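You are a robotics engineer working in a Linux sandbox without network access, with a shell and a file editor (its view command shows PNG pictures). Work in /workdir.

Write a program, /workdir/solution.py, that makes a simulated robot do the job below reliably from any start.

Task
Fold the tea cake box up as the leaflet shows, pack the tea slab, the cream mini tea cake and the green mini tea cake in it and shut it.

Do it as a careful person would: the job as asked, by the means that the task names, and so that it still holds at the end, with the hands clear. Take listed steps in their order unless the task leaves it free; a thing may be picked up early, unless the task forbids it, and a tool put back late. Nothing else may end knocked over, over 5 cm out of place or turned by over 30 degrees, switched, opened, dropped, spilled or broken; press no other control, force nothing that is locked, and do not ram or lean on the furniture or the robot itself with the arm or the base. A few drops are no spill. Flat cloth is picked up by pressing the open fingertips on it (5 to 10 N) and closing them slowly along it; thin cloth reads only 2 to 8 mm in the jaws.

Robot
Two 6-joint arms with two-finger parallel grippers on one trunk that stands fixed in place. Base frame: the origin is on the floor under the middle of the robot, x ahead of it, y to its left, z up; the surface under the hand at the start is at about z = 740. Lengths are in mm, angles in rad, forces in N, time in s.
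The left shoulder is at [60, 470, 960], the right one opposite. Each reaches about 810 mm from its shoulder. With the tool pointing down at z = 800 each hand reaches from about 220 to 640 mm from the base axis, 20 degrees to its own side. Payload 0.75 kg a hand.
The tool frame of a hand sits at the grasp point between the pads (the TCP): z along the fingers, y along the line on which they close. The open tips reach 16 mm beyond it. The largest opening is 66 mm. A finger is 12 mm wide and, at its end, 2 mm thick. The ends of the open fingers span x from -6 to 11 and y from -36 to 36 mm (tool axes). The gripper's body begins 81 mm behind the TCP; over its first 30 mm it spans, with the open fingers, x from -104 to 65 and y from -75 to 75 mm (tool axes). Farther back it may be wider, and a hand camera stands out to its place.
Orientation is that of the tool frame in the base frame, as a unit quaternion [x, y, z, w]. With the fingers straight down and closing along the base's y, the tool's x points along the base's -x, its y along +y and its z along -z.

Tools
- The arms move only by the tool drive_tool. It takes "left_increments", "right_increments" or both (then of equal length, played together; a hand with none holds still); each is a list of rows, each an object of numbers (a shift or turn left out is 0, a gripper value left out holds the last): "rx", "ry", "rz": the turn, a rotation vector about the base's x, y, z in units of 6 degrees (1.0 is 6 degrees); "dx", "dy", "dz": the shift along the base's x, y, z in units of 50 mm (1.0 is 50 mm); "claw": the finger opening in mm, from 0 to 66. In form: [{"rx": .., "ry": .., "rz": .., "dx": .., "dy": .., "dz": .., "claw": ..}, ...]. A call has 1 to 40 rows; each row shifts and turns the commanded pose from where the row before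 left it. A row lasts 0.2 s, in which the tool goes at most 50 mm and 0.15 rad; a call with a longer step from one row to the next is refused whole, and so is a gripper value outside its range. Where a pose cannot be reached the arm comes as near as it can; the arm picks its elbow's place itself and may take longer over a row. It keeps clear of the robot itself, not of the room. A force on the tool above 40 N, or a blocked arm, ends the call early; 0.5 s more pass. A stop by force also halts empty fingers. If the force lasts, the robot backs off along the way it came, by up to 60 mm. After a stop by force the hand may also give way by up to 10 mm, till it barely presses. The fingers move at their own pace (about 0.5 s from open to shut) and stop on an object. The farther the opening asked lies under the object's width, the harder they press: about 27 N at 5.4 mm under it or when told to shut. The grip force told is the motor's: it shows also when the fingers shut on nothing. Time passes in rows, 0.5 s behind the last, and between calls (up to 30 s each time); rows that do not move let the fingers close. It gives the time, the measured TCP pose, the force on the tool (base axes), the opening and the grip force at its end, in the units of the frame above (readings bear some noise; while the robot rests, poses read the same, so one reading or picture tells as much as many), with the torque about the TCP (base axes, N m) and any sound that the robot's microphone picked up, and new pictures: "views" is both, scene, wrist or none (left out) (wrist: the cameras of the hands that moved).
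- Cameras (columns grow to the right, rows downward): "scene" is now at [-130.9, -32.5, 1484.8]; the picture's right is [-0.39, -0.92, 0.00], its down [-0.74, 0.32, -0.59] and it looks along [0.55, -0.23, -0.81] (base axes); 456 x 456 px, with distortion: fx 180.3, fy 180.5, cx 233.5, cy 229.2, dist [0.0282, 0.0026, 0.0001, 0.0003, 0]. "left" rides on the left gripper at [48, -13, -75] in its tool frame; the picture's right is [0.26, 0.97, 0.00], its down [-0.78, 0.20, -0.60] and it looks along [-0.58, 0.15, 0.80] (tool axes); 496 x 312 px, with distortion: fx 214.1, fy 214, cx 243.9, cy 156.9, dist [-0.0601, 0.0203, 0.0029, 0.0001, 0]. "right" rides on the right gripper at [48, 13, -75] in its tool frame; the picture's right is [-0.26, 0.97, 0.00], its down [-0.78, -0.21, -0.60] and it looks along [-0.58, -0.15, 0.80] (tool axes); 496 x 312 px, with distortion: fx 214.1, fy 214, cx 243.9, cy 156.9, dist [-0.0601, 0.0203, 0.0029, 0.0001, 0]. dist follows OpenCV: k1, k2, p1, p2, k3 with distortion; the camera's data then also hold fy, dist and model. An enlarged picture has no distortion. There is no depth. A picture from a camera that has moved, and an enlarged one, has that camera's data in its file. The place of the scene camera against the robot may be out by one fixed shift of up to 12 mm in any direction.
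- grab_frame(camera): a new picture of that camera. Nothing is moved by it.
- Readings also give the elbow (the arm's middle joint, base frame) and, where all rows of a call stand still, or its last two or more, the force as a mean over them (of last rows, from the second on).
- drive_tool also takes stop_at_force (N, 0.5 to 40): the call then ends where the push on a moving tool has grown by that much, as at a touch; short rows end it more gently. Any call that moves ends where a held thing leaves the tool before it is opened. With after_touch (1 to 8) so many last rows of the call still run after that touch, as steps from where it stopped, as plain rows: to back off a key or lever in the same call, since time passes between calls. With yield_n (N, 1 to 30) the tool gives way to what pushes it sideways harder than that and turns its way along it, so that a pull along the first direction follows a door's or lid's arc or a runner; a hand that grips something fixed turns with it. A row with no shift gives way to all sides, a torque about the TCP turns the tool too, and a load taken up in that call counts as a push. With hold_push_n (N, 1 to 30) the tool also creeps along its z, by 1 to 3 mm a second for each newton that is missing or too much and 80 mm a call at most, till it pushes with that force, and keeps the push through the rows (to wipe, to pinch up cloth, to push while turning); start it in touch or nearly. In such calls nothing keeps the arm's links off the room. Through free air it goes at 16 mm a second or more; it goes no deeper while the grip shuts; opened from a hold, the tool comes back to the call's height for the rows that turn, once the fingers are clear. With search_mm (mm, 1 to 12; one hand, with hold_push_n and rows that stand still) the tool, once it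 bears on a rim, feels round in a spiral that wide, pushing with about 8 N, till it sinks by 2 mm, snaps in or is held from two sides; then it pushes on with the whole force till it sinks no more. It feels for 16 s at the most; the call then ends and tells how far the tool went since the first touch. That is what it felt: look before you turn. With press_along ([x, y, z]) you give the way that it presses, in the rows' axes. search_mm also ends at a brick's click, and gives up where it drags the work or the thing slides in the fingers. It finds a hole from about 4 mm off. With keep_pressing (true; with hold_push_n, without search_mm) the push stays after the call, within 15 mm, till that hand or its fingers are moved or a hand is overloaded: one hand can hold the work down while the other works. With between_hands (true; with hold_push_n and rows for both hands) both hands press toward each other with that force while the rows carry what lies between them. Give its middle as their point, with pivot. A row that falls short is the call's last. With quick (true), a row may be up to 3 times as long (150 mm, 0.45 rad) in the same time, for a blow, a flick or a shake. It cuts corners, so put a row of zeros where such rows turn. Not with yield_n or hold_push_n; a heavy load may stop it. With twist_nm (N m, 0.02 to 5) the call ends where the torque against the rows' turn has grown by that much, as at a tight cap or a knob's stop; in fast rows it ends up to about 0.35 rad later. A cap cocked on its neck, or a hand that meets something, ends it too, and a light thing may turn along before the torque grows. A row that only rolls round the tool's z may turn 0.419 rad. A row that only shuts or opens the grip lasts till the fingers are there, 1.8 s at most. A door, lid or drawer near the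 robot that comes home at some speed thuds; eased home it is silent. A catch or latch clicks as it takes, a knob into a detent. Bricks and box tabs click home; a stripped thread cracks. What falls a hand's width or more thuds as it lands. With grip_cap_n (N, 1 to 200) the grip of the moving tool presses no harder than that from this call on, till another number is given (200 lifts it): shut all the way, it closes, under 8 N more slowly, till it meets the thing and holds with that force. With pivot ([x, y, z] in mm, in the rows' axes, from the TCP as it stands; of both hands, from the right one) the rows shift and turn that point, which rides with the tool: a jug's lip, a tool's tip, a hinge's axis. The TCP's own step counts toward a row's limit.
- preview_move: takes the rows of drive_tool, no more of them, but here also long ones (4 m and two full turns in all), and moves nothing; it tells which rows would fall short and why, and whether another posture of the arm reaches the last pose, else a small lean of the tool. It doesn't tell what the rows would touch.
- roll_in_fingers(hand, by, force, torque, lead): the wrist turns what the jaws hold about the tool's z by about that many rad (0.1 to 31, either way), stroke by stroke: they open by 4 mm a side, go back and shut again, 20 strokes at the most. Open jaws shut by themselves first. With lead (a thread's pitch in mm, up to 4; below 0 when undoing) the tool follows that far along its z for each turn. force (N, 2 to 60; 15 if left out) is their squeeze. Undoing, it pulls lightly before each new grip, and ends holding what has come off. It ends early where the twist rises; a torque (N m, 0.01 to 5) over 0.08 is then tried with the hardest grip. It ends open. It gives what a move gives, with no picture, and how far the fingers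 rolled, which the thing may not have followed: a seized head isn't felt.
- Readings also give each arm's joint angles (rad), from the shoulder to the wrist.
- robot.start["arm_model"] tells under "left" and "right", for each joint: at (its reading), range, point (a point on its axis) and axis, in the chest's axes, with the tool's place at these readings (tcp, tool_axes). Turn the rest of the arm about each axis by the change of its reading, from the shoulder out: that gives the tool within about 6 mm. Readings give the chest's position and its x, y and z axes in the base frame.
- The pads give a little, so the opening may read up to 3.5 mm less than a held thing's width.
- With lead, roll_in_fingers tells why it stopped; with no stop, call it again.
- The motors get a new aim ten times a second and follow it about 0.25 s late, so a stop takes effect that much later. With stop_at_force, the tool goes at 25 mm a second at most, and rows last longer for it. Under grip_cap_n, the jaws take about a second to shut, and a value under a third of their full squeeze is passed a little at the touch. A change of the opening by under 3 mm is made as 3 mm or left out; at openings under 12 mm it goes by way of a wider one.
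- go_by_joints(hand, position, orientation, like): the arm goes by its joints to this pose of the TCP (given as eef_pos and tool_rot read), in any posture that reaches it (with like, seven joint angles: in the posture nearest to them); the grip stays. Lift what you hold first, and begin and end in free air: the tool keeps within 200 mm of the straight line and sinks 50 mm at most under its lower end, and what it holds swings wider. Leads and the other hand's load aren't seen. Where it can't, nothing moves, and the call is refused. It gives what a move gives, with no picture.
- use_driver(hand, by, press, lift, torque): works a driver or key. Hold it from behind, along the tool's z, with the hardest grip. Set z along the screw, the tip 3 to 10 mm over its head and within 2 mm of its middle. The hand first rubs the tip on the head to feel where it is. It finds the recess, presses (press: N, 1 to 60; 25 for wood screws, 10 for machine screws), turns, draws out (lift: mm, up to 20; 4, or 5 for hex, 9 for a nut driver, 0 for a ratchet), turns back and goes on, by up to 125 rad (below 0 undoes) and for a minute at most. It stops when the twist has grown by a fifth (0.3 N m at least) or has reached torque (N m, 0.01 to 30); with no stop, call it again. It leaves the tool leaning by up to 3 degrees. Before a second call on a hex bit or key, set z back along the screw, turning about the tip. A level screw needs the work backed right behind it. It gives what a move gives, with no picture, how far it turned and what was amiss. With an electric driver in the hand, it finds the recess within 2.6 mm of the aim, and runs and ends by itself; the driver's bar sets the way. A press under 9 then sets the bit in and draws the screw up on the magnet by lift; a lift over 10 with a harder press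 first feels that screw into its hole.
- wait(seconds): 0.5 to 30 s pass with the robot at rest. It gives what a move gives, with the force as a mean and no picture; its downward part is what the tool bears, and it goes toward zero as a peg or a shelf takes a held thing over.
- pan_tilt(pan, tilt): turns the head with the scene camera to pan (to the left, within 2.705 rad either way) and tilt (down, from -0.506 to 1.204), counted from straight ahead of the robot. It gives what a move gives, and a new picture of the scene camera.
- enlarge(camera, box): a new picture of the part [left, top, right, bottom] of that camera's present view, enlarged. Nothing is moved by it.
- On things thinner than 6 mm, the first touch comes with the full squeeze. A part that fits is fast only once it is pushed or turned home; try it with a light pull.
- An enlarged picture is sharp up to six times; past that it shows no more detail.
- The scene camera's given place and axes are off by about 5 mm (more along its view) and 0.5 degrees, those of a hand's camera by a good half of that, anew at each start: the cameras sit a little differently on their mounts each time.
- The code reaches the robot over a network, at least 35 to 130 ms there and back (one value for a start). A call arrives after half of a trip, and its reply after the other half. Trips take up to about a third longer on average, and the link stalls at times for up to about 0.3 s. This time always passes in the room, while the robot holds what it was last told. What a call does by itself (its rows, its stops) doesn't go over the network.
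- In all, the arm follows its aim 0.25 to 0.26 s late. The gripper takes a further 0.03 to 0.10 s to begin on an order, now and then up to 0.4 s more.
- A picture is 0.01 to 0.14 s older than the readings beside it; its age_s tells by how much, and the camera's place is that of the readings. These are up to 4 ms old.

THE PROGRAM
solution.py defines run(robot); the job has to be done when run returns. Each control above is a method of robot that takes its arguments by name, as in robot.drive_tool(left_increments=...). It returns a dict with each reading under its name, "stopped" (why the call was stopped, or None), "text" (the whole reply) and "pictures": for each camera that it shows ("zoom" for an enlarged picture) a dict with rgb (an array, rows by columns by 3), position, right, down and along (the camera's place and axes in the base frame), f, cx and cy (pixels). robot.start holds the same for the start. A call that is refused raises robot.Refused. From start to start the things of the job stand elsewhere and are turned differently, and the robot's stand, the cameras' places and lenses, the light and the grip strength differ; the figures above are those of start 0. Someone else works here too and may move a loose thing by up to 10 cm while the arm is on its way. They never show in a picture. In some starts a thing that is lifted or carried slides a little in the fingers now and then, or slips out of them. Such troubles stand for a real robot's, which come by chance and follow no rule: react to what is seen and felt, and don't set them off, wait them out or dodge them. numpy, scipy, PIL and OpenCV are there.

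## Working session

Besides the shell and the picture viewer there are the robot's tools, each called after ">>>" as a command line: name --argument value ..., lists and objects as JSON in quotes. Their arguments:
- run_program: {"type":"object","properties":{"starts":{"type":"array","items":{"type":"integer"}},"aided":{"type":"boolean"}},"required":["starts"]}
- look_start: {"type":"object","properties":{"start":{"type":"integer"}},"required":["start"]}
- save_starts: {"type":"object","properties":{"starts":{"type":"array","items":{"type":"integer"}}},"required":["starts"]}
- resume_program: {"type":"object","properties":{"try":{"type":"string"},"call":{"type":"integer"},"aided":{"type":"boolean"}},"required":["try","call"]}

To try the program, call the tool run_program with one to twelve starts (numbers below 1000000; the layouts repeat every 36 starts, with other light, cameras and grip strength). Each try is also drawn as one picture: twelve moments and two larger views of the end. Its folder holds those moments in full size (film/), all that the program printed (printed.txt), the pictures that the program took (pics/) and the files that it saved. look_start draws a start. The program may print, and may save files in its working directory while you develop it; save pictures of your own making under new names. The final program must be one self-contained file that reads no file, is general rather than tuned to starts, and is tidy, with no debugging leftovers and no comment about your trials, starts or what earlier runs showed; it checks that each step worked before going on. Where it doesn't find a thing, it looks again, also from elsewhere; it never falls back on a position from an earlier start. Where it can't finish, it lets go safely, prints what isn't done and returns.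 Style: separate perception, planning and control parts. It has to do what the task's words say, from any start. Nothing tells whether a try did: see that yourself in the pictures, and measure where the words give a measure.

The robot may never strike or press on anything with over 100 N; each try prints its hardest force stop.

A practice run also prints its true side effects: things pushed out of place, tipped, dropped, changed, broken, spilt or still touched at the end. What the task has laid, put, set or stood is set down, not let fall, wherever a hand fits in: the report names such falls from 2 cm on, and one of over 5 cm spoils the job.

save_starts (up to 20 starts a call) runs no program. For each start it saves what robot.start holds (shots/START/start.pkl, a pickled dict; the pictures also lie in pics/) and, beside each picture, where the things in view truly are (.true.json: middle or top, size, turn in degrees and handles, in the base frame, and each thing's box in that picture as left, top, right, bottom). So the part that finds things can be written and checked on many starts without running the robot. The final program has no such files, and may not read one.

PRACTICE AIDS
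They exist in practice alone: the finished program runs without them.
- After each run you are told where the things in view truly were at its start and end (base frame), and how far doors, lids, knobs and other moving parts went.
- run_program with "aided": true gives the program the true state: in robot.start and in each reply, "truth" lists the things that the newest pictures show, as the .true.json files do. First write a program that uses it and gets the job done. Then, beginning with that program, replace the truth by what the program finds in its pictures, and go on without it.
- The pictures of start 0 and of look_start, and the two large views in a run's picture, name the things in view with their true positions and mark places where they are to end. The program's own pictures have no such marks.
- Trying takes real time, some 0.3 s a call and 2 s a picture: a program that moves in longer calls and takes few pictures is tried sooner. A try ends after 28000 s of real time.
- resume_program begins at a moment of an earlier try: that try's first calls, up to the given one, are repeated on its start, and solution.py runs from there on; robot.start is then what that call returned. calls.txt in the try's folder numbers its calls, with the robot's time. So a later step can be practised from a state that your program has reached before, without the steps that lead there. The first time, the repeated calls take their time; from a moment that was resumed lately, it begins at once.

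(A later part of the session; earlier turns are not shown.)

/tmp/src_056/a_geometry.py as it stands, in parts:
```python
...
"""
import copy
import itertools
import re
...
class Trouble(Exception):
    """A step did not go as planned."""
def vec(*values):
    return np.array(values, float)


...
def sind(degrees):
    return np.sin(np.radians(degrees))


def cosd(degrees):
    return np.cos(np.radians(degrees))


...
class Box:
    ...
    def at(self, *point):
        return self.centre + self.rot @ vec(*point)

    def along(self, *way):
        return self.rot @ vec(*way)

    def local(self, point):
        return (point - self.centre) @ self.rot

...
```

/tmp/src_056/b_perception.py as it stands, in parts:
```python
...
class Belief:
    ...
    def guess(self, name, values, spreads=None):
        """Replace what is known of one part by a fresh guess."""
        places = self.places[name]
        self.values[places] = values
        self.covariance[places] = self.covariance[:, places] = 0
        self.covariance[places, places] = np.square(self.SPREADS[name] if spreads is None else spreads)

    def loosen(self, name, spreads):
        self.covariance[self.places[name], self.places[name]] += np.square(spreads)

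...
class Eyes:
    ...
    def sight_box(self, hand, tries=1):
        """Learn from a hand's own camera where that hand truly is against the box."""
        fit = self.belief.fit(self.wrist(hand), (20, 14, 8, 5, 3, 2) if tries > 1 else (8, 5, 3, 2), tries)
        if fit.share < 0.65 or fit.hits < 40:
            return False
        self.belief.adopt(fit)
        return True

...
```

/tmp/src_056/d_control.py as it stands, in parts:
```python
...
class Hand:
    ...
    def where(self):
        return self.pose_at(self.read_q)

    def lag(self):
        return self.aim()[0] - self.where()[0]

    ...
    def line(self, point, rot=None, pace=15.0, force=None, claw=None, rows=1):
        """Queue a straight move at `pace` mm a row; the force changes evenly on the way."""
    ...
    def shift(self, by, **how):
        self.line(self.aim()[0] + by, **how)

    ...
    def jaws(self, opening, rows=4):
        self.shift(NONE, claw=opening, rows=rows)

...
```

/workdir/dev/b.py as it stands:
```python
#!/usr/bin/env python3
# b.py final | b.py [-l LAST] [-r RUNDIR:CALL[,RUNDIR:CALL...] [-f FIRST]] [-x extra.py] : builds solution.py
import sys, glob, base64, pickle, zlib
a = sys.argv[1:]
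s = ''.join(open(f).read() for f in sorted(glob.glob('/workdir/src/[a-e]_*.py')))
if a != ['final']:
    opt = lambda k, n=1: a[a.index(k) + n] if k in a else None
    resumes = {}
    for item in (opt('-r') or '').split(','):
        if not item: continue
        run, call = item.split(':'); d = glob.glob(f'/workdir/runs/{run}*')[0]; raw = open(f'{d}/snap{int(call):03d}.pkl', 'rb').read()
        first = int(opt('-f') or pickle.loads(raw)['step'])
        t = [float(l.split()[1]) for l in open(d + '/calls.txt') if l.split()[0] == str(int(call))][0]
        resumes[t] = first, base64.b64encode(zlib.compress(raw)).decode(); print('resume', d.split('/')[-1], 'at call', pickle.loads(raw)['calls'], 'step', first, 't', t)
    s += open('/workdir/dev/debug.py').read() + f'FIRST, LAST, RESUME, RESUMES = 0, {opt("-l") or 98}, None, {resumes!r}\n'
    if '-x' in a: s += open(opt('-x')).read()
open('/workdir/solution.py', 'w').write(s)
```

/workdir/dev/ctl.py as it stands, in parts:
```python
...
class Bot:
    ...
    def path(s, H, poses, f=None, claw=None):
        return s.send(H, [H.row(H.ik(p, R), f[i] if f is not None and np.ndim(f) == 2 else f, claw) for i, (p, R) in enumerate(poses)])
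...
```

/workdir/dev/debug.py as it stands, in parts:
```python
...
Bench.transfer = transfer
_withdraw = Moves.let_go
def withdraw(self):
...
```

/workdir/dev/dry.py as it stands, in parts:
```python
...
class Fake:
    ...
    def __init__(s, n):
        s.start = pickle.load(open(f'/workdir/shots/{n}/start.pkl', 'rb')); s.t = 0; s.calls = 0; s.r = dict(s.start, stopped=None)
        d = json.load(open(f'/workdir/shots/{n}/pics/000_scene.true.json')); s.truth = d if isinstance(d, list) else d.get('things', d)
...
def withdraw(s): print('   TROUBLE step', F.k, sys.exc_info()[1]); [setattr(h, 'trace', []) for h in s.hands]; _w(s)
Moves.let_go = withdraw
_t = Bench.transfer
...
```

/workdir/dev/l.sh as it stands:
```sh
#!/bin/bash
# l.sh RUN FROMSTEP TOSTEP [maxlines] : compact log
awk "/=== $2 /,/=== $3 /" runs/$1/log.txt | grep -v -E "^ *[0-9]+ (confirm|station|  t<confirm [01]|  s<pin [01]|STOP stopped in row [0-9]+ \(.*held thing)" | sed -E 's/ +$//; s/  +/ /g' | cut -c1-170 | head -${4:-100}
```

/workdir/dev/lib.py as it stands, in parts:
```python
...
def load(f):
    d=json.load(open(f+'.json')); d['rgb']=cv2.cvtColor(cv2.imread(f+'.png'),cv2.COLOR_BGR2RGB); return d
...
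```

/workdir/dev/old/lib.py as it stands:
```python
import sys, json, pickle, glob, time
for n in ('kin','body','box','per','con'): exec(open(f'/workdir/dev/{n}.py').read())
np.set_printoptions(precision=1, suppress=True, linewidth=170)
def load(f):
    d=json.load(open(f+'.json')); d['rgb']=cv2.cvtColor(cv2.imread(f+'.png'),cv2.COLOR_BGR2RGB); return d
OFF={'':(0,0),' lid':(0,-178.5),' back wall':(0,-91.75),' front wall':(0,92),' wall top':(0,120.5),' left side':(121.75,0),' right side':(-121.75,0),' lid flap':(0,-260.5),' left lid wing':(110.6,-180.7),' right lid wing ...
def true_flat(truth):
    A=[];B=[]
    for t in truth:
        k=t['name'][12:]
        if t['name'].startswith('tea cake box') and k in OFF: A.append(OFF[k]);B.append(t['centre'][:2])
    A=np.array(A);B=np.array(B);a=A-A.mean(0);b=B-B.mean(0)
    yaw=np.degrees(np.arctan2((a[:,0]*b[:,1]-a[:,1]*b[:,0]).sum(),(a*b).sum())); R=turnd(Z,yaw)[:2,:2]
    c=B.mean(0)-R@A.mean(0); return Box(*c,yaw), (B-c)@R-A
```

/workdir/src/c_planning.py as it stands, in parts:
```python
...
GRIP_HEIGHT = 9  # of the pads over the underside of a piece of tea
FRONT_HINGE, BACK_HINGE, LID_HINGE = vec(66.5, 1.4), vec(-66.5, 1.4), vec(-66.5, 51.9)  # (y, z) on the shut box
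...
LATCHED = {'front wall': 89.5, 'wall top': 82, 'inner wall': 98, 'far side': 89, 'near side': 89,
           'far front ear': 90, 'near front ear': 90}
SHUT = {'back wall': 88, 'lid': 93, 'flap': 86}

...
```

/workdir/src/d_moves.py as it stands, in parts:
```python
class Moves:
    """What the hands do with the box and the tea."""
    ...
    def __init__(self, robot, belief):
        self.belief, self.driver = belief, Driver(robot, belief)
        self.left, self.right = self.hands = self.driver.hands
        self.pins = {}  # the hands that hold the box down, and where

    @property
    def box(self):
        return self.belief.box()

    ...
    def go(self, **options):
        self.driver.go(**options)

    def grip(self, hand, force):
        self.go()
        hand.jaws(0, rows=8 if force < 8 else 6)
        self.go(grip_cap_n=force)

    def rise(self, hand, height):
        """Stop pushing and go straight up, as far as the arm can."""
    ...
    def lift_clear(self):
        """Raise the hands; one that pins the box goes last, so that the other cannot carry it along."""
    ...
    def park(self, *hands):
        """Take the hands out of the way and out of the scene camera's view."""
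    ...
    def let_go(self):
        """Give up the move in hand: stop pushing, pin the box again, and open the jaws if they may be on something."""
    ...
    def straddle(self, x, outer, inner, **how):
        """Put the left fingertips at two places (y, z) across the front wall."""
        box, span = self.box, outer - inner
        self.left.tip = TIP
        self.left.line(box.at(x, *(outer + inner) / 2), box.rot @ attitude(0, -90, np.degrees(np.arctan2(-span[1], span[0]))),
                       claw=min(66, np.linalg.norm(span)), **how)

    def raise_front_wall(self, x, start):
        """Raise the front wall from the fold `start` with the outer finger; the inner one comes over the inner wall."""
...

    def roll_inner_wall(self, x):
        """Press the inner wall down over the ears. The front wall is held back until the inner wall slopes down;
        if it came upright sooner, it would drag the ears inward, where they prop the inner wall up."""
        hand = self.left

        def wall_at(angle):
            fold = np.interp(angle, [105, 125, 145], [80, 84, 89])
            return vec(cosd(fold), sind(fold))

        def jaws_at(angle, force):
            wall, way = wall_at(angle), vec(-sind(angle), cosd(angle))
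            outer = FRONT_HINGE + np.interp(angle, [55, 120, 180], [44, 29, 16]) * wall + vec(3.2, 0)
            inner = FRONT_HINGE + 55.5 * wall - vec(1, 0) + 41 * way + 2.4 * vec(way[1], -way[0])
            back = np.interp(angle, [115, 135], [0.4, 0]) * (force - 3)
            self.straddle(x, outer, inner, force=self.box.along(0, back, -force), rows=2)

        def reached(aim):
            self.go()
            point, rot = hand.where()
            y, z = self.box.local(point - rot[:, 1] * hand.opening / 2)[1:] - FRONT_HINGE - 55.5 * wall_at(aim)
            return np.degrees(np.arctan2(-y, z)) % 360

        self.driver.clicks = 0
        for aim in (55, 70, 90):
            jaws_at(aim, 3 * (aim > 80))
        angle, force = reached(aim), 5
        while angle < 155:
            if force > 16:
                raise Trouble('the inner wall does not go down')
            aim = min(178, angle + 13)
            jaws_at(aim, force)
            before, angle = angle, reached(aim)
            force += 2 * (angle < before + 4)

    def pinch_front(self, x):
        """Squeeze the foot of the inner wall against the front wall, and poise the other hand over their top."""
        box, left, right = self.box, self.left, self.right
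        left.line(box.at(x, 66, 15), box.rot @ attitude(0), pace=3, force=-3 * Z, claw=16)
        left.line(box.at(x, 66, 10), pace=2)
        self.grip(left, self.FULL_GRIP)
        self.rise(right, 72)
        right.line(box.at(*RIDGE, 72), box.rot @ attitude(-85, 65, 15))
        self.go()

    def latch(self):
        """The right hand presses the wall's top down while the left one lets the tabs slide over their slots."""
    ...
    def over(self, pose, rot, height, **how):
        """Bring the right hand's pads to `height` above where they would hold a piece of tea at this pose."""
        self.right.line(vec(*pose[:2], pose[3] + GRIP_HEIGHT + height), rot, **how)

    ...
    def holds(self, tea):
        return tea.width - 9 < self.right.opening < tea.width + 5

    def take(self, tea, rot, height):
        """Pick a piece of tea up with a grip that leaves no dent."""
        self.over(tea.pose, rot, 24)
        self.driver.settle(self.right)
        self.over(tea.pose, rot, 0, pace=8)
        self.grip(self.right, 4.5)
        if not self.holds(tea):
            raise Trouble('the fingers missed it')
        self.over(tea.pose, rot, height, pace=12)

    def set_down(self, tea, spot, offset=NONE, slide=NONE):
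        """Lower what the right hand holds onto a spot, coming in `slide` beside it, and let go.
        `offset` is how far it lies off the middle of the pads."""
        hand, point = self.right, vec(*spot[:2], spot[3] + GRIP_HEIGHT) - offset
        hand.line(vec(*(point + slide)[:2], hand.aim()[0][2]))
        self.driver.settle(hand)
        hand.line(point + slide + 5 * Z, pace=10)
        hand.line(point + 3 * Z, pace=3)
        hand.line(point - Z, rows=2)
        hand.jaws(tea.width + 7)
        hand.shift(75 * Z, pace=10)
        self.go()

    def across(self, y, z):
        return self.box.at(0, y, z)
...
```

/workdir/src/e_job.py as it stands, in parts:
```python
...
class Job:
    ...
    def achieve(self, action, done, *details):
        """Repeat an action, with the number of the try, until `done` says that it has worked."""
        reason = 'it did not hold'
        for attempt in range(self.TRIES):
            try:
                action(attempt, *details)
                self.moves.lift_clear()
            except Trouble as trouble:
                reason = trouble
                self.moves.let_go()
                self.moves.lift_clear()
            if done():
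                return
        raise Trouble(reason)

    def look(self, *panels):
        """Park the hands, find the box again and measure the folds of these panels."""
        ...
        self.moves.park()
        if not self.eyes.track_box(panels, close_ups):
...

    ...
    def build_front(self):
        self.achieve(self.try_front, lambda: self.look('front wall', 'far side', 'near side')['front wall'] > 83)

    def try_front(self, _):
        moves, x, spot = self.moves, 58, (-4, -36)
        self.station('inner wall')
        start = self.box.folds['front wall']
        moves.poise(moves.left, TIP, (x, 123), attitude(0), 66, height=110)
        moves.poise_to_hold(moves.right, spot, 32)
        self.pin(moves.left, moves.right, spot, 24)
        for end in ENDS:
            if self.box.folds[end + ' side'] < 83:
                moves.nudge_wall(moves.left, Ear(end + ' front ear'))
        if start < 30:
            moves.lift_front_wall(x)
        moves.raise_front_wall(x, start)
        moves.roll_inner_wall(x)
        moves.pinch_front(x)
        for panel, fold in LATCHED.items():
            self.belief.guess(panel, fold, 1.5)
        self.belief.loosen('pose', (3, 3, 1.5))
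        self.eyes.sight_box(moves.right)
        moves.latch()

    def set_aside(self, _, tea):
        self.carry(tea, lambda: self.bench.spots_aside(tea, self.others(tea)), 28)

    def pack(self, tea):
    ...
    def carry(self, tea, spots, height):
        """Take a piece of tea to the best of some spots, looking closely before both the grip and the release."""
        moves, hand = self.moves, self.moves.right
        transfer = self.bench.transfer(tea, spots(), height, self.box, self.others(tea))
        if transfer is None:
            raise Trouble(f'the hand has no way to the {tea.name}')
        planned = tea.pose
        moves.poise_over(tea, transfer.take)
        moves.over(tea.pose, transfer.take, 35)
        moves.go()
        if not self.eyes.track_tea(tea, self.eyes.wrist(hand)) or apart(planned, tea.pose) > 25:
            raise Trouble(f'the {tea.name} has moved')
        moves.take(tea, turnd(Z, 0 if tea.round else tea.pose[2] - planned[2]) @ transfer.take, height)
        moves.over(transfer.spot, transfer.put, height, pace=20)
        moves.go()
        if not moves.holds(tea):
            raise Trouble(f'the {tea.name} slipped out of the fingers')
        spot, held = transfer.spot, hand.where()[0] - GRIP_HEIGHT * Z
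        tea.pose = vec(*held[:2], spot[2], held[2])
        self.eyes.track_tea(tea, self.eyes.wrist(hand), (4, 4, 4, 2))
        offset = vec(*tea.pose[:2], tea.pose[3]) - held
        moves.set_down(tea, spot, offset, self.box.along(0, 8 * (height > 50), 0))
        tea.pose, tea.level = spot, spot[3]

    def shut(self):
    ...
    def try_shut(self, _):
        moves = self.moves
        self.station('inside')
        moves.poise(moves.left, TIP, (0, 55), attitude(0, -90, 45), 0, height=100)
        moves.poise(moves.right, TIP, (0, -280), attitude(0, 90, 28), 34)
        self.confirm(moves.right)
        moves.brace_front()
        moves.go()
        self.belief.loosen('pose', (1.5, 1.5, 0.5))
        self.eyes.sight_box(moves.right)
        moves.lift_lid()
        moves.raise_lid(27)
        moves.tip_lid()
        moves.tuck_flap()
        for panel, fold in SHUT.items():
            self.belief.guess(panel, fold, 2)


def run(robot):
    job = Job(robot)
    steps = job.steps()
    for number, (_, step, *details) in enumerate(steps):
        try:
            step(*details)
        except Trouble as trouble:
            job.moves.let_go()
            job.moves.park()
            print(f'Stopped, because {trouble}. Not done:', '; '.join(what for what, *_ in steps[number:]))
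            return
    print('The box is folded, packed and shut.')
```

```bash
cd /workdir; for r in 063_start1 064_start5; do dev/l.sh $r 9 10 60 | grep -v -E "pry|bite|touch_down|pin |push_over|nudge"; done
```

```text
253 === 9 roll the front wall over the ears t=596
260 grip L[58,124,32] e[0,1,0] F[0,0,1] o46
261 grip L[58,124,31] e[0,1,-1] F[-1,-2,3] o2 inn=81 top=8
262 lift_front_wall L[59,115,53] e[1,1,-1] F[0,-1,2] o66 inn=67 fw=15
263 raise_front_wall L[58,52,69] e[0,3,0] F[-1,4,2] o64 top=9 fw=84
264 roll_inner_wall L[59,58,46] e[1,3,-2] F[-5,4,3] o47 inn=94 top=11 fw=74 Ffe=95
265 roll_inner_wall L[60,56,43] e[2,1,1] F[-4,2,7] o44 inn=99 Nfe=98 fw=78 Ffe=100 NS=85 FS=85
266 roll_inner_wall L[60,59,38] e[2,4,0] F[-4,5,6] o42 inn=109 top=13 Nfe=91 fw=75 Ffe=92 NS=90 FS=91
267 roll_inner_wall L[60,56,36] e[2,2,3] F[-5,6,10] o38 inn=113 Nfe=94 fw=79 Ffe=94 NS=92 FS=92
268 roll_inner_wall L[60,55,36] e[2,1,5] F[-7,6,10] o37 inn=115 top=11 fw=81
269 roll_inner_wall L[60,55,35] e[2,0,5] F[-4,6,12] o37 fw=82
270 roll_inner_wall L[60,54,33] e[2,-1,4] F[-4,4,13] o36 inn=118 fw=84
271 roll_inner_wall L[60,53,32] e[2,-1,4] F[-4,3,15] o35 inn=121 top=9 fw=85
273 roll_inner_wall L[54,59,13] e[-4,4,-14] F[0,1,5] o31 inn=137 top=16 Nfe=90 fw=90 Ffe=90 NS=90 FS=90
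274 roll_inner_wall L[53,61,10] e[-5,0,-10] F[-6,5,9] o21 inn=131 top=34
275 grip L[53,61,8] e[-5,-5,-2] F[1,-3,7] o17 inn=128 top=40
276 grip L[53,66,6] e[-5,0,-4] F[-2,0,5] o8 inn=122 top=58
277 pinch_front R[-83,61,72] e[-1,1,0] F[-5,-10,0] o0 inn=121 top=59
278 s<try_front 0.95/131 [386.2 49.4 -1.6] err [ 1.2 -0.6 0.4]
282 latch R[-82,58,55] e[0,-2,0] F[3,8,31] o0 inn=120 top=60 box=[385, 51, -2]
283 latch L[53,64,4] e[-4,0,-6] F[0,-2,2] o15 inn=108 top=69 Nfe=91 Ffe=91
284 grip L[53,65,4] e[-4,1,-6] F[-4,1,4] o9 inn=110 top=70 Nfe=90 Ffe=90
285 latch L[55,67,3] e[-3,3,-7] F[0,-1,2] o14 inn=97 top=84 HEARD click, click
286 latch L[54,67,3] e[-3,4,-7] F[-6,4,1] o50 R[-82,58,53] e[0,-2,-1] F[-4,-10,1] o0 top=83 fw=90
294 t<look 0.99/394 [386. 50.7 -1.2] err [-0. -1.3 -0.2] fw=89(90) FS=92(90) NS=90(91)
294 end t=678 fw=89 top=81 inn=98 bw=0 lid=0 flap=0 FS=92 Ffe=90 Fbe=94 Fw=0 NS=90 Nfe=90 Nbe=96 Nw=0
209 === 9 roll the front wall over the ears t=516
216 grip L[59,126,34] e[1,3,2] F[2,-1,1] o45
217 grip L[57,124,32] e[-1,1,0] F[1,-4,5] o2 inn=81 top=8
218 lift_front_wall L[56,115,54] e[-2,1,0] F[0,0,2] o66 inn=67 top=9 fw=14
219 raise_front_wall L[59,52,71] e[1,3,1] F[1,3,2] o64 inn=68 fw=83
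220 roll_inner_wall L[58,58,48] e[0,3,0] F[-5,4,4] o47 inn=94 top=11 fw=73 Ffe=97
221 roll_inner_wall L[58,57,45] e[0,2,2] F[-5,5,5] o44 inn=98 Nfe=98 fw=76 Ffe=101 NS=84 FS=84
222 roll_inner_wall L[58,59,39] e[0,4,-1] F[-4,3,5] o42 inn=109 top=13 Nfe=94 fw=74 Ffe=96 NS=91 FS=92
223 roll_inner_wall L[59,57,40] e[1,3,5] F[-8,7,11] o39 inn=110 Nfe=96 fw=76
224 roll_inner_wall L[59,56,39] e[1,2,6] F[-6,5,15] o39 inn=114 top=9 fw=78
225 roll_inner_wall L[59,56,39] e[1,1,6] F[-6,6,17] o39
226 roll_inner_wall L[59,55,38] e[1,1,6] F[-5,4,18] o38 fw=79
227 roll_inner_wall L[59,55,38] e[1,0,6] F[-5,4,18] o38 inn=114
228 roll_inner_wall L[59,54,37] e[1,0,6] F[-5,3,20] o38 fw=81
228 TROUBLE the inner wall does not go down
229 let_go L[60,53,37] e[2,-1,5] F[-2,2,5] o38 R[-7,-33,4] e[-2,3,2] F[0,0,13] o0 fw=82 box=[383, 50, -2]
230 let_go L[61,54,35] e[3,0,4] F[-2,3,2] o66 inn=85 top=10 Nfe=93 fw=63 Ffe=93 NS=83 FS=80
236 t<look 0.95/518 [384. 47.9 -2.2] err [ 1. -2.1 -0.2] fw=43(42) FS=82(80) NS=83(83) fw=42
243 raise_front_wall L[55,47,72] e[-3,-2,3] F[1,1,1] o66 fw=88
244 roll_inner_wall L[57,58,47] e[-1,3,0] F[-5,4,3] o47 inn=94 top=11 Nfe=95 fw=73 Ffe=97
245 roll_inner_wall L[57,56,45] e[-1,1,2] F[-5,3,6] o45 inn=98 Nfe=99 fw=76 Ffe=102 NS=84 FS=85
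246 roll_inner_wall L[57,59,39] e[-1,4,-1] F[-5,4,6] o42 inn=109 top=13 Nfe=94 fw=74 Ffe=96 NS=91 FS=92
247 roll_inner_wall L[58,57,40] e[0,3,6] F[-8,8,13] o40 Nfe=96 fw=75
248 roll_inner_wall L[58,57,40] e[0,2,7] F[-8,8,15] o40 inn=110
249 roll_inner_wall L[58,56,39] e[0,2,6] F[-7,7,17] o39 inn=113 top=9 fw=77
250 roll_inner_wall L[58,56,39] e[0,1,6] F[-8,5,19] o39
251 roll_inner_wall L[58,55,39] e[0,1,7] F[-7,5,20] o38 fw=79
252 roll_inner_wall L[58,55,38] e[0,0,6] F[-2,0,20] o38 inn=114
252 TROUBLE the inner wall does not go down
253 let_go L[58,54,38] e[0,-1,6] F[-5,2,3] o38 R[-2,-34,4] e[2,2,1] F[0,0,12] o0 fw=81
254 let_go L[59,54,38] e[1,-1,5] F[0,0,1] o66 inn=85 Nfe=94 fw=64 Ffe=95 NS=83 FS=80
260 t<look 0.95/526 [383.7 47.6 -2.3] err [ 0.7 -1.4 -0.3] fw=45(45) FS=82(80) NS=83(83) fw=45
267 raise_front_wall L[55,48,71] e[-3,-1,1] F[-2,3,2] o64 fw=87
268 roll_inner_wall L[58,58,48] e[0,3,0] F[-4,4,4] o48 inn=95 top=11 Nfe=95 fw=72 Ffe=98
269 roll_inner_wall L[58,57,45] e[0,2,2] F[-5,4,7] o45 inn=99 Nfe=99 fw=75 Ffe=101 NS=85 FS=85
270 roll_inner_wall L[58,58,39] e[0,3,-1] F[-6,3,4] o42 inn=108 top=13 Nfe=96 Ffe=99 NS=91 FS=92
271 roll_inner_wall L[58,58,41] e[0,3,6] F[-9,8,13] o40 inn=109
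272 roll_inner_wall L[58,57,40] e[0,2,7] F[-9,7,15] o40 inn=112 top=9 Nfe=98 fw=76
273 roll_inner_wall L[58,56,40] e[0,2,7] F[-8,6,18] o40
274 roll_inner_wall L[58,56,40] e[0,1,6] F[-6,3,18] o40 fw=77
275 roll_inner_wall L[58,55,40] e[0,1,6] F[-4,2,18] o39
276 roll_inner_wall L[58,55,39] e[0,1,6] F[-4,2,20] o39 fw=79
276 TROUBLE the inner wall does not go down
277 let_go L[58,54,39] e[0,0,6] F[-4,5,6] o39 R[-5,-33,4] e[-1,4,2] F[-2,-2,12] o0 fw=80
278 let_go L[59,54,37] e[1,-1,4] F[-1,2,2] o66 inn=85 top=10 Nfe=95 fw=63 Ffe=95 NS=83 FS=80
284 t<look 0.95/517 [384.8 48.1 -2.4] err [ 0.8 -1.9 -0.4] fw=46(46) FS=82(80) NS=83(83) fw=46
291 raise_front_wall L[56,48,71] e[-2,-1,1] F[-1,3,2] o65 fw=88
292 roll_inner_wall L[59,58,48] e[1,3,0] F[-5,5,3] o47 inn=94 top=11 fw=73 Ffe=97
```

```bash
cd /workdir; python3 - <<'EOF'
import sys; sys.path.insert(0,'dev'); from sub import sub
s=open('src/d_moves.py').read()
a=s.index('    def roll_inner_wall'); b=s.index('    def pinch_front')
s=s[:a]+'''    def roll_inner_wall(self, x):
        """Press the inner wall down over the ears. The front wall gives way a little until the inner wall slopes down;
        if it came in instead, it would drag the ears inward, where they prop the inner wall up."""
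        hand = self.left

        def wall_at(angle):
            fold = np.interp(angle, [90, 103, 120, 145], [88, 85, 84, 89])
            return vec(cosd(fold), sind(fold))

        def jaws_at(angle, outward, down):
            wall, way = wall_at(angle), vec(-sind(angle), cosd(angle))
            outer = FRONT_HINGE + np.interp(angle, [55, 120, 180], [44, 29, 16]) * wall + vec(3.2, 0)
            inner = FRONT_HINGE + 55.5 * wall - vec(1, 0) + 42 * way + 2.4 * vec(way[1], -way[0])
            self.straddle(x, outer, inner, force=self.box.along(0, outward, -down), rows=2)

        def reached(aim):
            self.go()
            point, rot = hand.where()
            y, z = self.box.local(point - rot[:, 1] * hand.opening / 2)[1:] - FRONT_HINGE - 55.5 * wall_at(aim)
            return np.degrees(np.arctan2(-y, z)) % 360

        self.driver.clicks = 0
        for aim in (55, 70, 90):
            jaws_at(aim, -3.5, 3 * (aim > 80))
        angle, outward, down = reached(aim), 0, 5
        while angle < 155:
            if down > 16:
                raise Trouble('the inner wall does not go down')
            aim = min(178, angle + 13)
            jaws_at(aim, outward, down)
            before, angle = angle, reached(aim)
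            outward = np.clip(outward + 0.2 * hand.lag() @ self.box.along(0, 1, 0), -3, 4)
            down += 2 * (angle < before + 4)

'''+s[b:]
open('src/d_moves.py','w').write(s)
sub('src/d_moves.py',("force=-3 * Z, claw=16)\n        left.line(box.at(x, 66, 10), pace=2)","force=-2 * Z, claw=16)\n        left.line(box.at(x, 66, 11), pace=2)"))
EOF
python3 dev/b.py -l 9 -r 060_start1:252,061_start5:208,062_start8:237
```

```text
resume 060_start1 at call 252 step 9 t 595.4
resume 061_start5 at call 208 step 9 t 515.2
resume 062_start8 at call 237 step 9 t 579.0
```

>>> resume_program --try "061_start5" --call 208 --aided true

```text
start 5: the program ran to its end; ended at 591 s after 37 calls; force stops 0; side effects: none; picture: runs/065_start5/film.png
truly, at the start (base frame, mm): tea cake box middle [394.0, 104.0, 741.0], turned 177.0 degrees; tea slab middle [381.0, -268.0, 750.0], turned 155.0 degrees; tea cake box inside top [393.0, 102.0, 743.0], turned 177.0 degrees; mini tea cake middle [490.0, -294.0, 750.0], turned -36.0 degrees; mini tea cake middle [350.0, -437.0, 750.0], turned 154.0 degrees; tea cake box back wall middle [389.0, 12.0, 741.0], turned to -0.0 degrees (shut 90.0, open 0.0); tea cake box right back ear middle [268.0, 19.0, 741.0], turned to 0.0 degrees (shut 90.0, open 0.0); tea cake box right side middle [272.0, 110.0, 741.0], turned to 0.0 degrees (shut 90.0, open 0.0); tea cake box lid middle [385.0, -74.0, 741.0], turned to -0.0 degrees (shut 90.0, open 0.0); tea cake box right lid wing middle [274.0, -71.0, 741.0], turned to 0.0 degrees (shut 90.0, open 0.0); tea cake box front wall middle [398.0, 196.0, 741.0], turned to -0.0 degrees (shut 90.0, open 0.0); tea cake box right front ear middle [277.0, 202.0, 741.0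], turned to -0.0 degrees (shut 90.0, open 0.0); tea cake box left back ear middle [510.0, 7.0, 741.0], turned to 0.0 degrees (shut 90.0, open 0.0); tea cake box left side middle [515.0, 98.0, 741.0], turned to 0.0 degrees (shut 90.0, open 0.0); tea cake box wall top middle [400.0, 224.0, 741.0], turned to -0.0 degrees (shut 90.0, open 0.0); tea cake box left lid wing middle [495.0, -83.0, 741.0], turned to 0.0 degrees (shut 90.0, open 0.0)
truly, at the end (base frame, mm): tea cake box middle [383.0, 51.0, 742.0], turned 178.0 degrees; tea slab middle [339.0, -305.0, 750.0], turned -180.0 degrees; tea cake box inside top [383.0, 49.0, 743.0], turned 178.0 degrees; mini tea cake middle [490.0, -294.0, 750.0], turned -36.0 degrees; mini tea cake middle [350.0, -437.0, 750.0], turned 154.0 degrees; tea cake box lid flap middle [374.0, -209.0, 742.0], turned to 0.3 degrees (shut 90.0, open 0.0); tea cake box wall top middle [385.0, 114.0, 792.0], turned to 85.3 degrees (shut 90.0, open 0.0); leaflet middle [643.0, 285.0, 873.0], turned -82.0 degrees; tea cake box front wall middle [385.0, 118.0, 767.0], turned to 89.4 degrees (shut 90.0, open 0.0); tea cake box lid middle [377.0, -127.0, 742.0], turned to -0.1 degrees (shut 90.0, open 0.0); tea cake box right lid wing middle [266.0, -127.0, 742.0], turned to 0.2 degrees (shut 90.0, open 0.0); tea cake box inner wall middle [384.0, 110.0, 767.0], turned to 93.9 degrees (shut 90.0, open 0.0); tea cake box left lid wing middle [487.0, -134.0, 742.0], turned to 0.3 degrees (shut 90.0, open 0.0); blue sample tube middle [428.0, -760.0, 803.0], turned -90.0 degrees; tea cake box right side middle [286.0, 54.0, 767.0], turned to 89.1 degrees (shut 90.0, open 0.0); tea cake box back wall middle [380.0, -41.0, 742.0], turned to -0.1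 degrees (shut 90.0, open 0.0)
truly, parts that move: tea cake box back wall turns from 90 (shut) to 0 (open) degrees: -0 at the start, -0.7 to 0.2 on the way, -0.1 at the end; tea cake box right back ear turns from 90 (shut) to 0 (open) degrees: 0 at the start, 0 to 95.6 on the way, 95.5 at the end; tea cake box right side turns from 90 (shut) to 0 (open) degrees: 0 at the start, 0 to 90.1 on the way, 89.1 at the end; tea cake box lid turns from 90 (shut) to 0 (open) degrees: -0 at the start, -0.1 to -0 on the way, -0.1 at the end; tea cake box right lid wing turns from 90 (shut) to 0 (open) degrees: 0 at the start, 0 to 0.2 on the way, 0.2 at the end; tea cake box front wall turns from 90 (shut) to 0 (open) degrees: -0 at the start, -0.1 to 90.6 on the way, 89.4 at the end; tea cake box right front ear turns from 90 (shut) to 0 (open) degrees: -0 at the start, -0 to 95 on the way, 89.6 at the end; tea cake box left back ear turns from 90 (shut) to 0 (open) degrees: 0 at the start, 0 to 94.8 on the way, 94.6 at the end
The box is folded, packed and shut.
245 end t=591 fw=89 top=81 inn=98 bw=0 lid=0 flap=0 FS=90 Ffe=90 Fbe=95 Fw=0 NS=88 Nfe=90 Nbe=97 Nw=0
```

>>> resume_program --try "062_start8" --call 237 --aided true

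```text
start 8: the program ran to its end; ended at 649 s after 40 calls; force stops 0; side effects: none; picture: runs/066_start8/film.png
truly, at the start (base frame, mm): tea cake box middle [343.0, 135.0, 741.0], turned 179.0 degrees; tea slab middle [426.0, -229.0, 750.0], turned 161.0 degrees; tea cake box inside top [343.0, 133.0, 743.0], turned 179.0 degrees; mini tea cake middle [356.0, -328.0, 750.0], turned 5.0 degrees; mini tea cake middle [311.0, -215.0, 750.0], turned 135.0 degrees; tea cake box back wall middle [341.0, 43.0, 741.0], turned to -0.0 degrees (shut 90.0, open 0.0); tea cake box lid middle [340.0, -43.0, 741.0], turned to -0.0 degrees (shut 90.0, open 0.0); tea cake box left back ear middle [463.0, 42.0, 741.0], turned to 0.0 degrees (shut 90.0, open 0.0); tea cake box right back ear middle [220.0, 46.0, 741.0], turned to 0.0 degrees (shut 90.0, open 0.0); tea cake box lid flap middle [338.0, -125.0, 741.0], turned to 0.0 degrees (shut 90.0, open 0.0); tea cake box left side middle [465.0, 133.0, 741.0], turned to 0.0 degrees (shut 90.0, open 0.0); tea cake box left lid wing middle [450.0, -48.0, 741.0], turned to 0.0 degrees (shut 90.0, open 0.0); tea cake box right side middle [221.0, 137.0, 741.0], turned to 0.0 degrees (shut 90.0, open 0.0); tea cake box right lid wing middle [229.0, -44.0, 741.0], turned to 0.0 degrees (shut 90.0, open 0.0); tea cake box front wall middle [345.0, 227.0, 741.0], turned to -0.0 degrees (shut 90.0, open 0.0); tea cake box wall top middle [345.0, 255.0, 741.0], turned to -0.0 degrees (shut 90.0, open 0.0)
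truly, at the end (base frame, mm): tea cake box middle [360.0, 56.0, 742.0], turned 180.0 degrees; tea slab middle [376.0, -430.0, 750.0], turned 0.0 degrees; tea cake box inside top [360.0, 54.0, 743.0], turned 180.0 degrees; mini tea cake middle [356.0, -328.0, 750.0], turned 5.0 degrees; mini tea cake middle [436.0, -303.0, 750.0], turned 135.0 degrees; tea cake box lid flap middle [359.0, -204.0, 742.0], turned to 0.2 degrees (shut 90.0, open 0.0); leaflet middle [618.0, 323.0, 873.0], turned -90.0 degrees; tea cake box wall top middle [360.0, 119.0, 792.0], turned to 84.2 degrees (shut 90.0, open 0.0); blue sample tube middle [378.0, -710.0, 803.0], turned -90.0 degrees; tea cake box front wall middle [360.0, 123.0, 767.0], turned to 89.5 degrees (shut 90.0, open 0.0); tea cake box inner wall middle [360.0, 116.0, 768.0], turned to 95.0 degrees (shut 90.0, open 0.0); tea cake box lid middle [359.0, -122.0, 742.0], turned to 0.2 degrees (shut 90.0, open 0.0); tea cake box right lid wing middle [249.0, -125.0, 742.0], turned to 0.4 degrees (shut 90.0, open 0.0); tea cake box left lid wing middle [470.0, -126.0, 742.0], turned to 0.4 degrees (shut 90.0, open 0.0); tea cake box right side middle [263.0, 56.0, 767.0], turned to 89.4 degrees (shut 90.0, open 0.0); tea cake box left side middle [457.0, 55.0, 767.0], turned to 89.2 degrees (shut 90.0, open 0.0)
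truly, parts that move: tea cake box back wall turns from 90 (shut) to 0 (open) degrees: -0 at the start, -0.5 to 1.6 on the way, -0 at the end; tea cake box lid turns from 90 (shut) to 0 (open) degrees: -0 at the start, -0.2 to 0.2 on the way, 0.2 at the end; tea cake box left back ear turns from 90 (shut) to 0 (open) degrees: 0 at the start, 0 to 93.9 on the way, 93.1 at the end; tea cake box right back ear turns from 90 (shut) to 0 (open) degrees: 0 at the start, -32.7 to 172 on the way, 94.7 at the end; tea cake box lid flap turns from 90 (shut) to 0 (open) degrees: 0 at the start, 0 to 0.3 on the way, 0.2 at the end; tea cake box left side turns from 90 (shut) to 0 (open) degrees: 0 at the start, 0 to 92 on the way, 89.2 at the end; tea cake box left lid wing turns from 90 (shut) to 0 (open) degrees: 0 at the start, 0 to 0.4 on the way, 0.4 at the end; tea cake box right side turns from 90 (shut) to 0 (open) degrees: 0 at the start, 0 to 91.4 on the way, 89.4 at the end
The box is folded, packed and shut.
277 end t=649 fw=89 top=81 inn=98 bw=0 lid=0 flap=0 FS=90 Ffe=90 Fbe=94 Fw=0 NS=89 Nfe=90 Nbe=96 Nw=0
```

```bash
cd /workdir; for r in 065_start5 066_start8; do dev/l.sh $r 9 10 45 | grep -v -E "pry|bite|touch_down|pin |push_over|nudge"; done
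```

```text
209 === 9 roll the front wall over the ears t=516
216 grip L[59,127,33] e[1,4,1] F[0,-1,2] o45
217 grip L[59,124,33] e[1,1,1] F[1,-2,5] o2 inn=82 top=7
218 lift_front_wall L[57,115,55] e[-1,1,1] F[1,0,2] o66 inn=67 top=8 fw=14
219 raise_front_wall L[58,52,70] e[0,3,0] F[-2,4,2] o64 fw=82
220 roll_inner_wall L[56,48,48] e[-2,-1,0] F[-5,6,2] o50 inn=85 top=10 fw=86
221 roll_inner_wall L[56,49,45] e[-2,-1,1] F[-5,3,5] o48 inn=91 Ffe=96
222 roll_inner_wall L[56,48,43] e[-2,-4,4] F[-6,2,8] o46 inn=94 fw=87 Ffe=98 FS=82
223 roll_inner_wall L[55,53,35] e[-3,1,-3] F[-5,2,4] o43 inn=109 top=12 Nfe=89 fw=83 Ffe=89 NS=86 FS=86
224 roll_inner_wall L[56,56,28] e[-2,2,-4] F[-4,3,3] o36 inn=124 top=14 fw=87 NS=89 FS=89
225 roll_inner_wall L[54,56,21] e[-4,1,-5] F[-6,4,3] o32 inn=133 top=15 fw=89
226 roll_inner_wall L[54,57,19] e[-4,-2,-2] F[-6,6,5] o24 inn=135 top=20 Nfe=90 fw=90 Ffe=90
227 roll_inner_wall L[54,60,18] e[-4,-1,-1] F[-9,8,9] o21 inn=130 top=33 NS=90 FS=90
228 grip L[54,59,16] e[-4,-7,5] F[-1,-2,7] o17 inn=129 top=37
229 grip L[55,63,13] e[-3,-3,2] F[0,-2,6] o8 inn=123 top=56
230 pinch_front R[-87,59,75] e[-5,-1,3] F[-4,-11,0] o0 inn=120 top=59
231 s<try_front 0.92/159 [383.5 48.3 -1.9] err [ 1.5 -1.7 0.1]
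235 latch R[-82,58,56] e[0,-2,1] F[2,4,33] o0 inn=119 top=60 box=[382, 50, -2] TILT 1
236 latch L[54,63,13] e[-4,-2,2] F[-4,3,0] o15 inn=106 top=70 NS=88 FS=88
237 grip L[55,63,13] e[-3,-2,2] F[1,-1,1] o8 inn=109 top=71
238 latch L[54,62,13] e[-4,-3,2] F[2,-1,0] o15 inn=94 top=86 HEARD click, click
239 latch L[54,67,10] e[-4,2,-1] F[-6,5,0] o50 R[-82,58,54] e[0,-2,-1] F[-2,-5,6] o0 fw=89 box=[382, 50, -2] TILT 1
245 t<look 0.99/468 [383.8 49. -2. ] err [ 0.8 -2. -0. ] fw=89(89) FS=90(89) NS=88(89)
245 end t=591 fw=89 top=81 inn=98 bw=0 lid=0 flap=0 FS=90 Ffe=90 Fbe=95 Fw=0 NS=88 Nfe=90 Nbe=97 Nw=0
238 === 9 roll the front wall over the ears t=580
243 grip L[58,122,33] e[0,-1,1] F[2,-1,2] o46
244 grip L[59,122,32] e[1,-1,0] F[1,0,4] o2 inn=83 top=8
245 lift_front_wall L[59,115,53] e[1,1,-1] F[0,0,2] o66 inn=67 fw=15
246 raise_front_wall L[60,52,71] e[2,3,1] F[2,3,1] o65 inn=68 top=9 fw=81
247 roll_inner_wall L[59,45,52] e[1,-3,3] F[-2,6,1] o50 inn=75 top=10 fw=89 Nfe=102 Ffe=98
248 roll_inner_wall L[57,51,43] e[-1,2,-2] F[-4,4,4] o50 inn=95 top=12 fw=79 Nfe=95 Ffe=94
249 roll_inner_wall L[57,54,36] e[-1,2,-4] F[-3,5,3] o45 inn=109 top=13 Nfe=91 Ffe=89 NS=89 FS=88
250 roll_inner_wall L[57,52,32] e[-1,-1,-1] F[-4,4,4] o37 inn=117 fw=83 Nfe=89 FS=89
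252 roll_inner_wall L[58,52,26] e[0,-2,-2] F[-1,2,5] o34 inn=124 top=14 fw=86
253 roll_inner_wall L[56,55,21] e[-2,0,-4] F[-5,5,3] o29 inn=133 top=15 fw=90 Ffe=90
254 roll_inner_wall L[55,56,19] e[-3,-3,-2] F[-4,5,6] o24 top=21
255 roll_inner_wall L[56,58,19] e[-2,-2,-1] F[-6,6,7] o22 inn=132 top=30
256 roll_inner_wall L[56,61,18] e[-2,-1,0] F[-7,8,9] o20 inn=129 top=38
258 grip L[54,61,11] e[-4,-5,0] F[0,-4,5] o16 inn=126 top=44
259 grip L[54,63,9] e[-4,-3,-2] F[0,-2,4] o8 inn=122 top=57
260 pinch_front R[-86,60,72] e[-4,0,0] F[-3,-10,0] o0 inn=121 top=59
261 s<try_front 0.95/143 [354.3 50.8 -0.8] err [-4.7 -1.2 0.2]
265 latch R[-82,58,55] e[0,-2,1] F[1,3,30] o0 box=[359, 53, -1]
266 latch L[55,64,7] e[-3,0,-4] F[0,-3,3] o15 inn=108 top=69
267 grip L[55,65,6] e[-3,1,-5] F[0,-1,5] o8 inn=110 top=70
268 latch L[55,68,5] e[-2,3,-6] F[-1,0,1] o15 inn=96 top=85 HEARD click, click
269 latch L[56,68,5] e[-2,3,-6] F[-1,0,0] o50 R[-82,58,53] e[0,-2,-1] F[0,2,2] o0 box=[360, 56, 0]
277 t<look 0.98/403 [355.5 53.6 -0.4] err [-4.5 -2.4 -0.4] fw=89(90) FS=90(89) NS=89(89)
277 end t=649 fw=89 top=81 inn=98 bw=0 lid=0 flap=0 FS=90 Ffe=90 Fbe=94 Fw=0 NS=89 Nfe=90 Nbe=96 Nw=0
```

```bash
cd /workdir
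python3 - <<'EOF'
import sys; sys.path.insert(0,'dev'); from sub import sub
sub('src/a_geometry.py',("import copy\n","import contextlib\nimport copy\n"))
sub('src/b_perception.py',("    def loosen(self, name, spreads):","""    def expect(self, folds, spread):
        for panel, fold in folds.items():
            self.guess(panel, fold, spread)

    def loosen(self, name, spreads):"""))
sub('src/c_planning.py',("SHUT = {","UNLATCHED = {'front wall': 48, 'wall top': 15, 'inner wall': 80, 'far side': 82, 'near side': 82}\nSHUT = {"))
sub('src/d_moves.py',("        self.pins = {}  # the hands that hold the box down, and where\n","        self.pins = {}  # the hands that hold the box down, and where\n        self.load = None  # the tea in the right hand: where it lay, how it was taken and how high it is carried\n"),
("""        self.go()
        for hand in self.hands:
            if hand.opening > 1.5:
                hand.jaws(66)
        self.go()
""","""        self.go()
        if self.load and self.holds(self.load[0]):
            tea, pose, rot, height = self.load
            self.rise(self.right, height + GRIP_HEIGHT)
            self.over(pose, rot, height)
            self.set_down(tea, pose)
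        for hand in self.hands:
            if hand.opening > 1.5 or self.load:
                hand.jaws(66)
        self.load = None
        self.go()

    def withdraw(self):
        \"\"\"Let go and lift the hands, even if there is more trouble on the way.\"\"\"
        for _ in range(3):
            with contextlib.suppress(Trouble):
                self.let_go()
                self.lift_clear()
                return
"""),
("""        self.grip(self.right, 4.5)
""","""        self.grip(self.right, 4.5)
        self.load = tea, tea.pose, rot, height
"""),
("""        hand.shift(75 * Z, pace=10)
        self.go()
""","""        hand.shift(75 * Z, pace=10)
        self.go()
        tea.pose, tea.level, self.load = spot, spot[3], None
"""))
sub('src/e_job.py',("""                self.moves.let_go()
                self.moves.lift_clear()
""","""                self.moves.withdraw()
"""),
("""        self.achieve(self.try_front, lambda: self.look('front wall', 'far side', 'near side')['front wall'] > 83)
""","""        self.achieve(self.try_front, lambda: self.look('front wall', 'far side', 'near side')['front wall'] > 83)
        self.belief.expect(LATCHED, 1.5)
"""),
("""        moves.raise_front_wall(x, start)
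        moves.roll_inner_wall(x)
        moves.pinch_front(x)
        for panel, fold in LATCHED.items():
            self.belief.guess(panel, fold, 1.5)
        self.belief.loosen('pose', (3, 3, 1.5))
        self.eyes.sight_box(moves.right)
        moves.latch()
""","""        try:
            moves.raise_front_wall(x, start)
            moves.roll_inner_wall(x)
            moves.pinch_front(x)
            self.belief.expect(LATCHED, 1.5)
            self.belief.loosen('pose', (3, 3, 1.5))
            self.eyes.sight_box(moves.right)
            moves.latch()
        except Trouble:
            self.belief.expect(UNLATCHED, 6)
            raise
"""),
("""        for panel, fold in SHUT.items():
            self.belief.guess(panel, fold, 2)
""","""        self.belief.expect(SHUT, 2)
        self.belief.loosen('pose', (6, 10, 2))
"""),
("        tea.pose, tea.level = spot, spot[3]\n",""),
("""            job.moves.let_go()
            job.moves.park()
""","""            job.moves.withdraw()
            with contextlib.suppress(Trouble):
                job.moves.park()
"""))
sub('dev/debug.py',("_withdraw = Moves.let_go","_withdraw = Moves.withdraw"),("Moves.let_go = withdraw","Moves.withdraw = withdraw"))
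EOF
timeout 300 python3 dev/dry.py 5 | cut -c1-200 | head -4; python3 dev/b.py
```

```text
== layout 5 [393.7 103.8  -2.9]
   TROUBLE step 9 the tabs do not click into their slots
   TROUBLE step 9 the tabs do not click into their slots
   TROUBLE step 9 the tabs do not click into their slots
```

```bash
cd /workdir; grep -n "stopped" dev/dry.py | head; sed -i "s/stopped=None/stopped=None, heard='click, click'/; s/'stopped': None/'stopped': None, 'heard': 'click, click'/" dev/dry.py; timeout 300 python3 dev/dry.py 5 | cut -c1-200 | head -4; python3 dev/b.py
```

```text
8:        s.start = pickle.load(open(f'/workdir/shots/{n}/start.pkl', 'rb')); s.t = 0; s.calls = 0; s.r = dict(s.start, stopped=None)
== layout 5 [393.7 103.8  -2.9]Traceback (most recent call last):
  File "/workdir/dev/dry.py", line 98, in <module>
    print('== layout', n, F.pose); run(F); print('   calls', F.calls, 'pics', F.pics, f'time {F.t:.0f}', F.moves); print('   ', '; '.join(dict.fromkeys(F.warn)))
                                   ~~~^^^
  File "/workdir/src/e_job.py", line 282, in run
    step(*details)
    ~~~~^^^^^^^^^^
  File "/workdir/dev/dry.py", line 88, in f
    def f(*a): F.k = k; st(*a)
                        ~~^^^^
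  File "/workdir/src/e_job.py", line 179, in build_front
    self.achieve(self.try_front, lambda: self.look('front wall', 'far side', 'near side')['front wall'] > 83)
    ~~~~~~~~~~~~^^^^^^^^^^^^^^^^^^^^^^^^^^^^^^^^^^^^^^^^^^^^^^^^^^^^^^^^^^^^^^^^^^^^^^^^^^^^^^^^^^^^^^^^^^^^^
  File "/workdir/src/e_job.py", line 42, in achieve
    action(attempt, *details)
    ~~~~~~^^^^^^^^^^^^^^^^^^^
  File "/workdir/src/e_job.py", line 201, in try_front
    moves.latch()
    ~~~~~~~~~~~^^
  File "/workdir/dev/dry.py", line 40, in new
    r = old(s, *a, **k); v = f(s, *a); return r if v is None else v
                             ~^^^^^^^
TypeError: <lambda>() missing 1 required positional argument: 'x'
```

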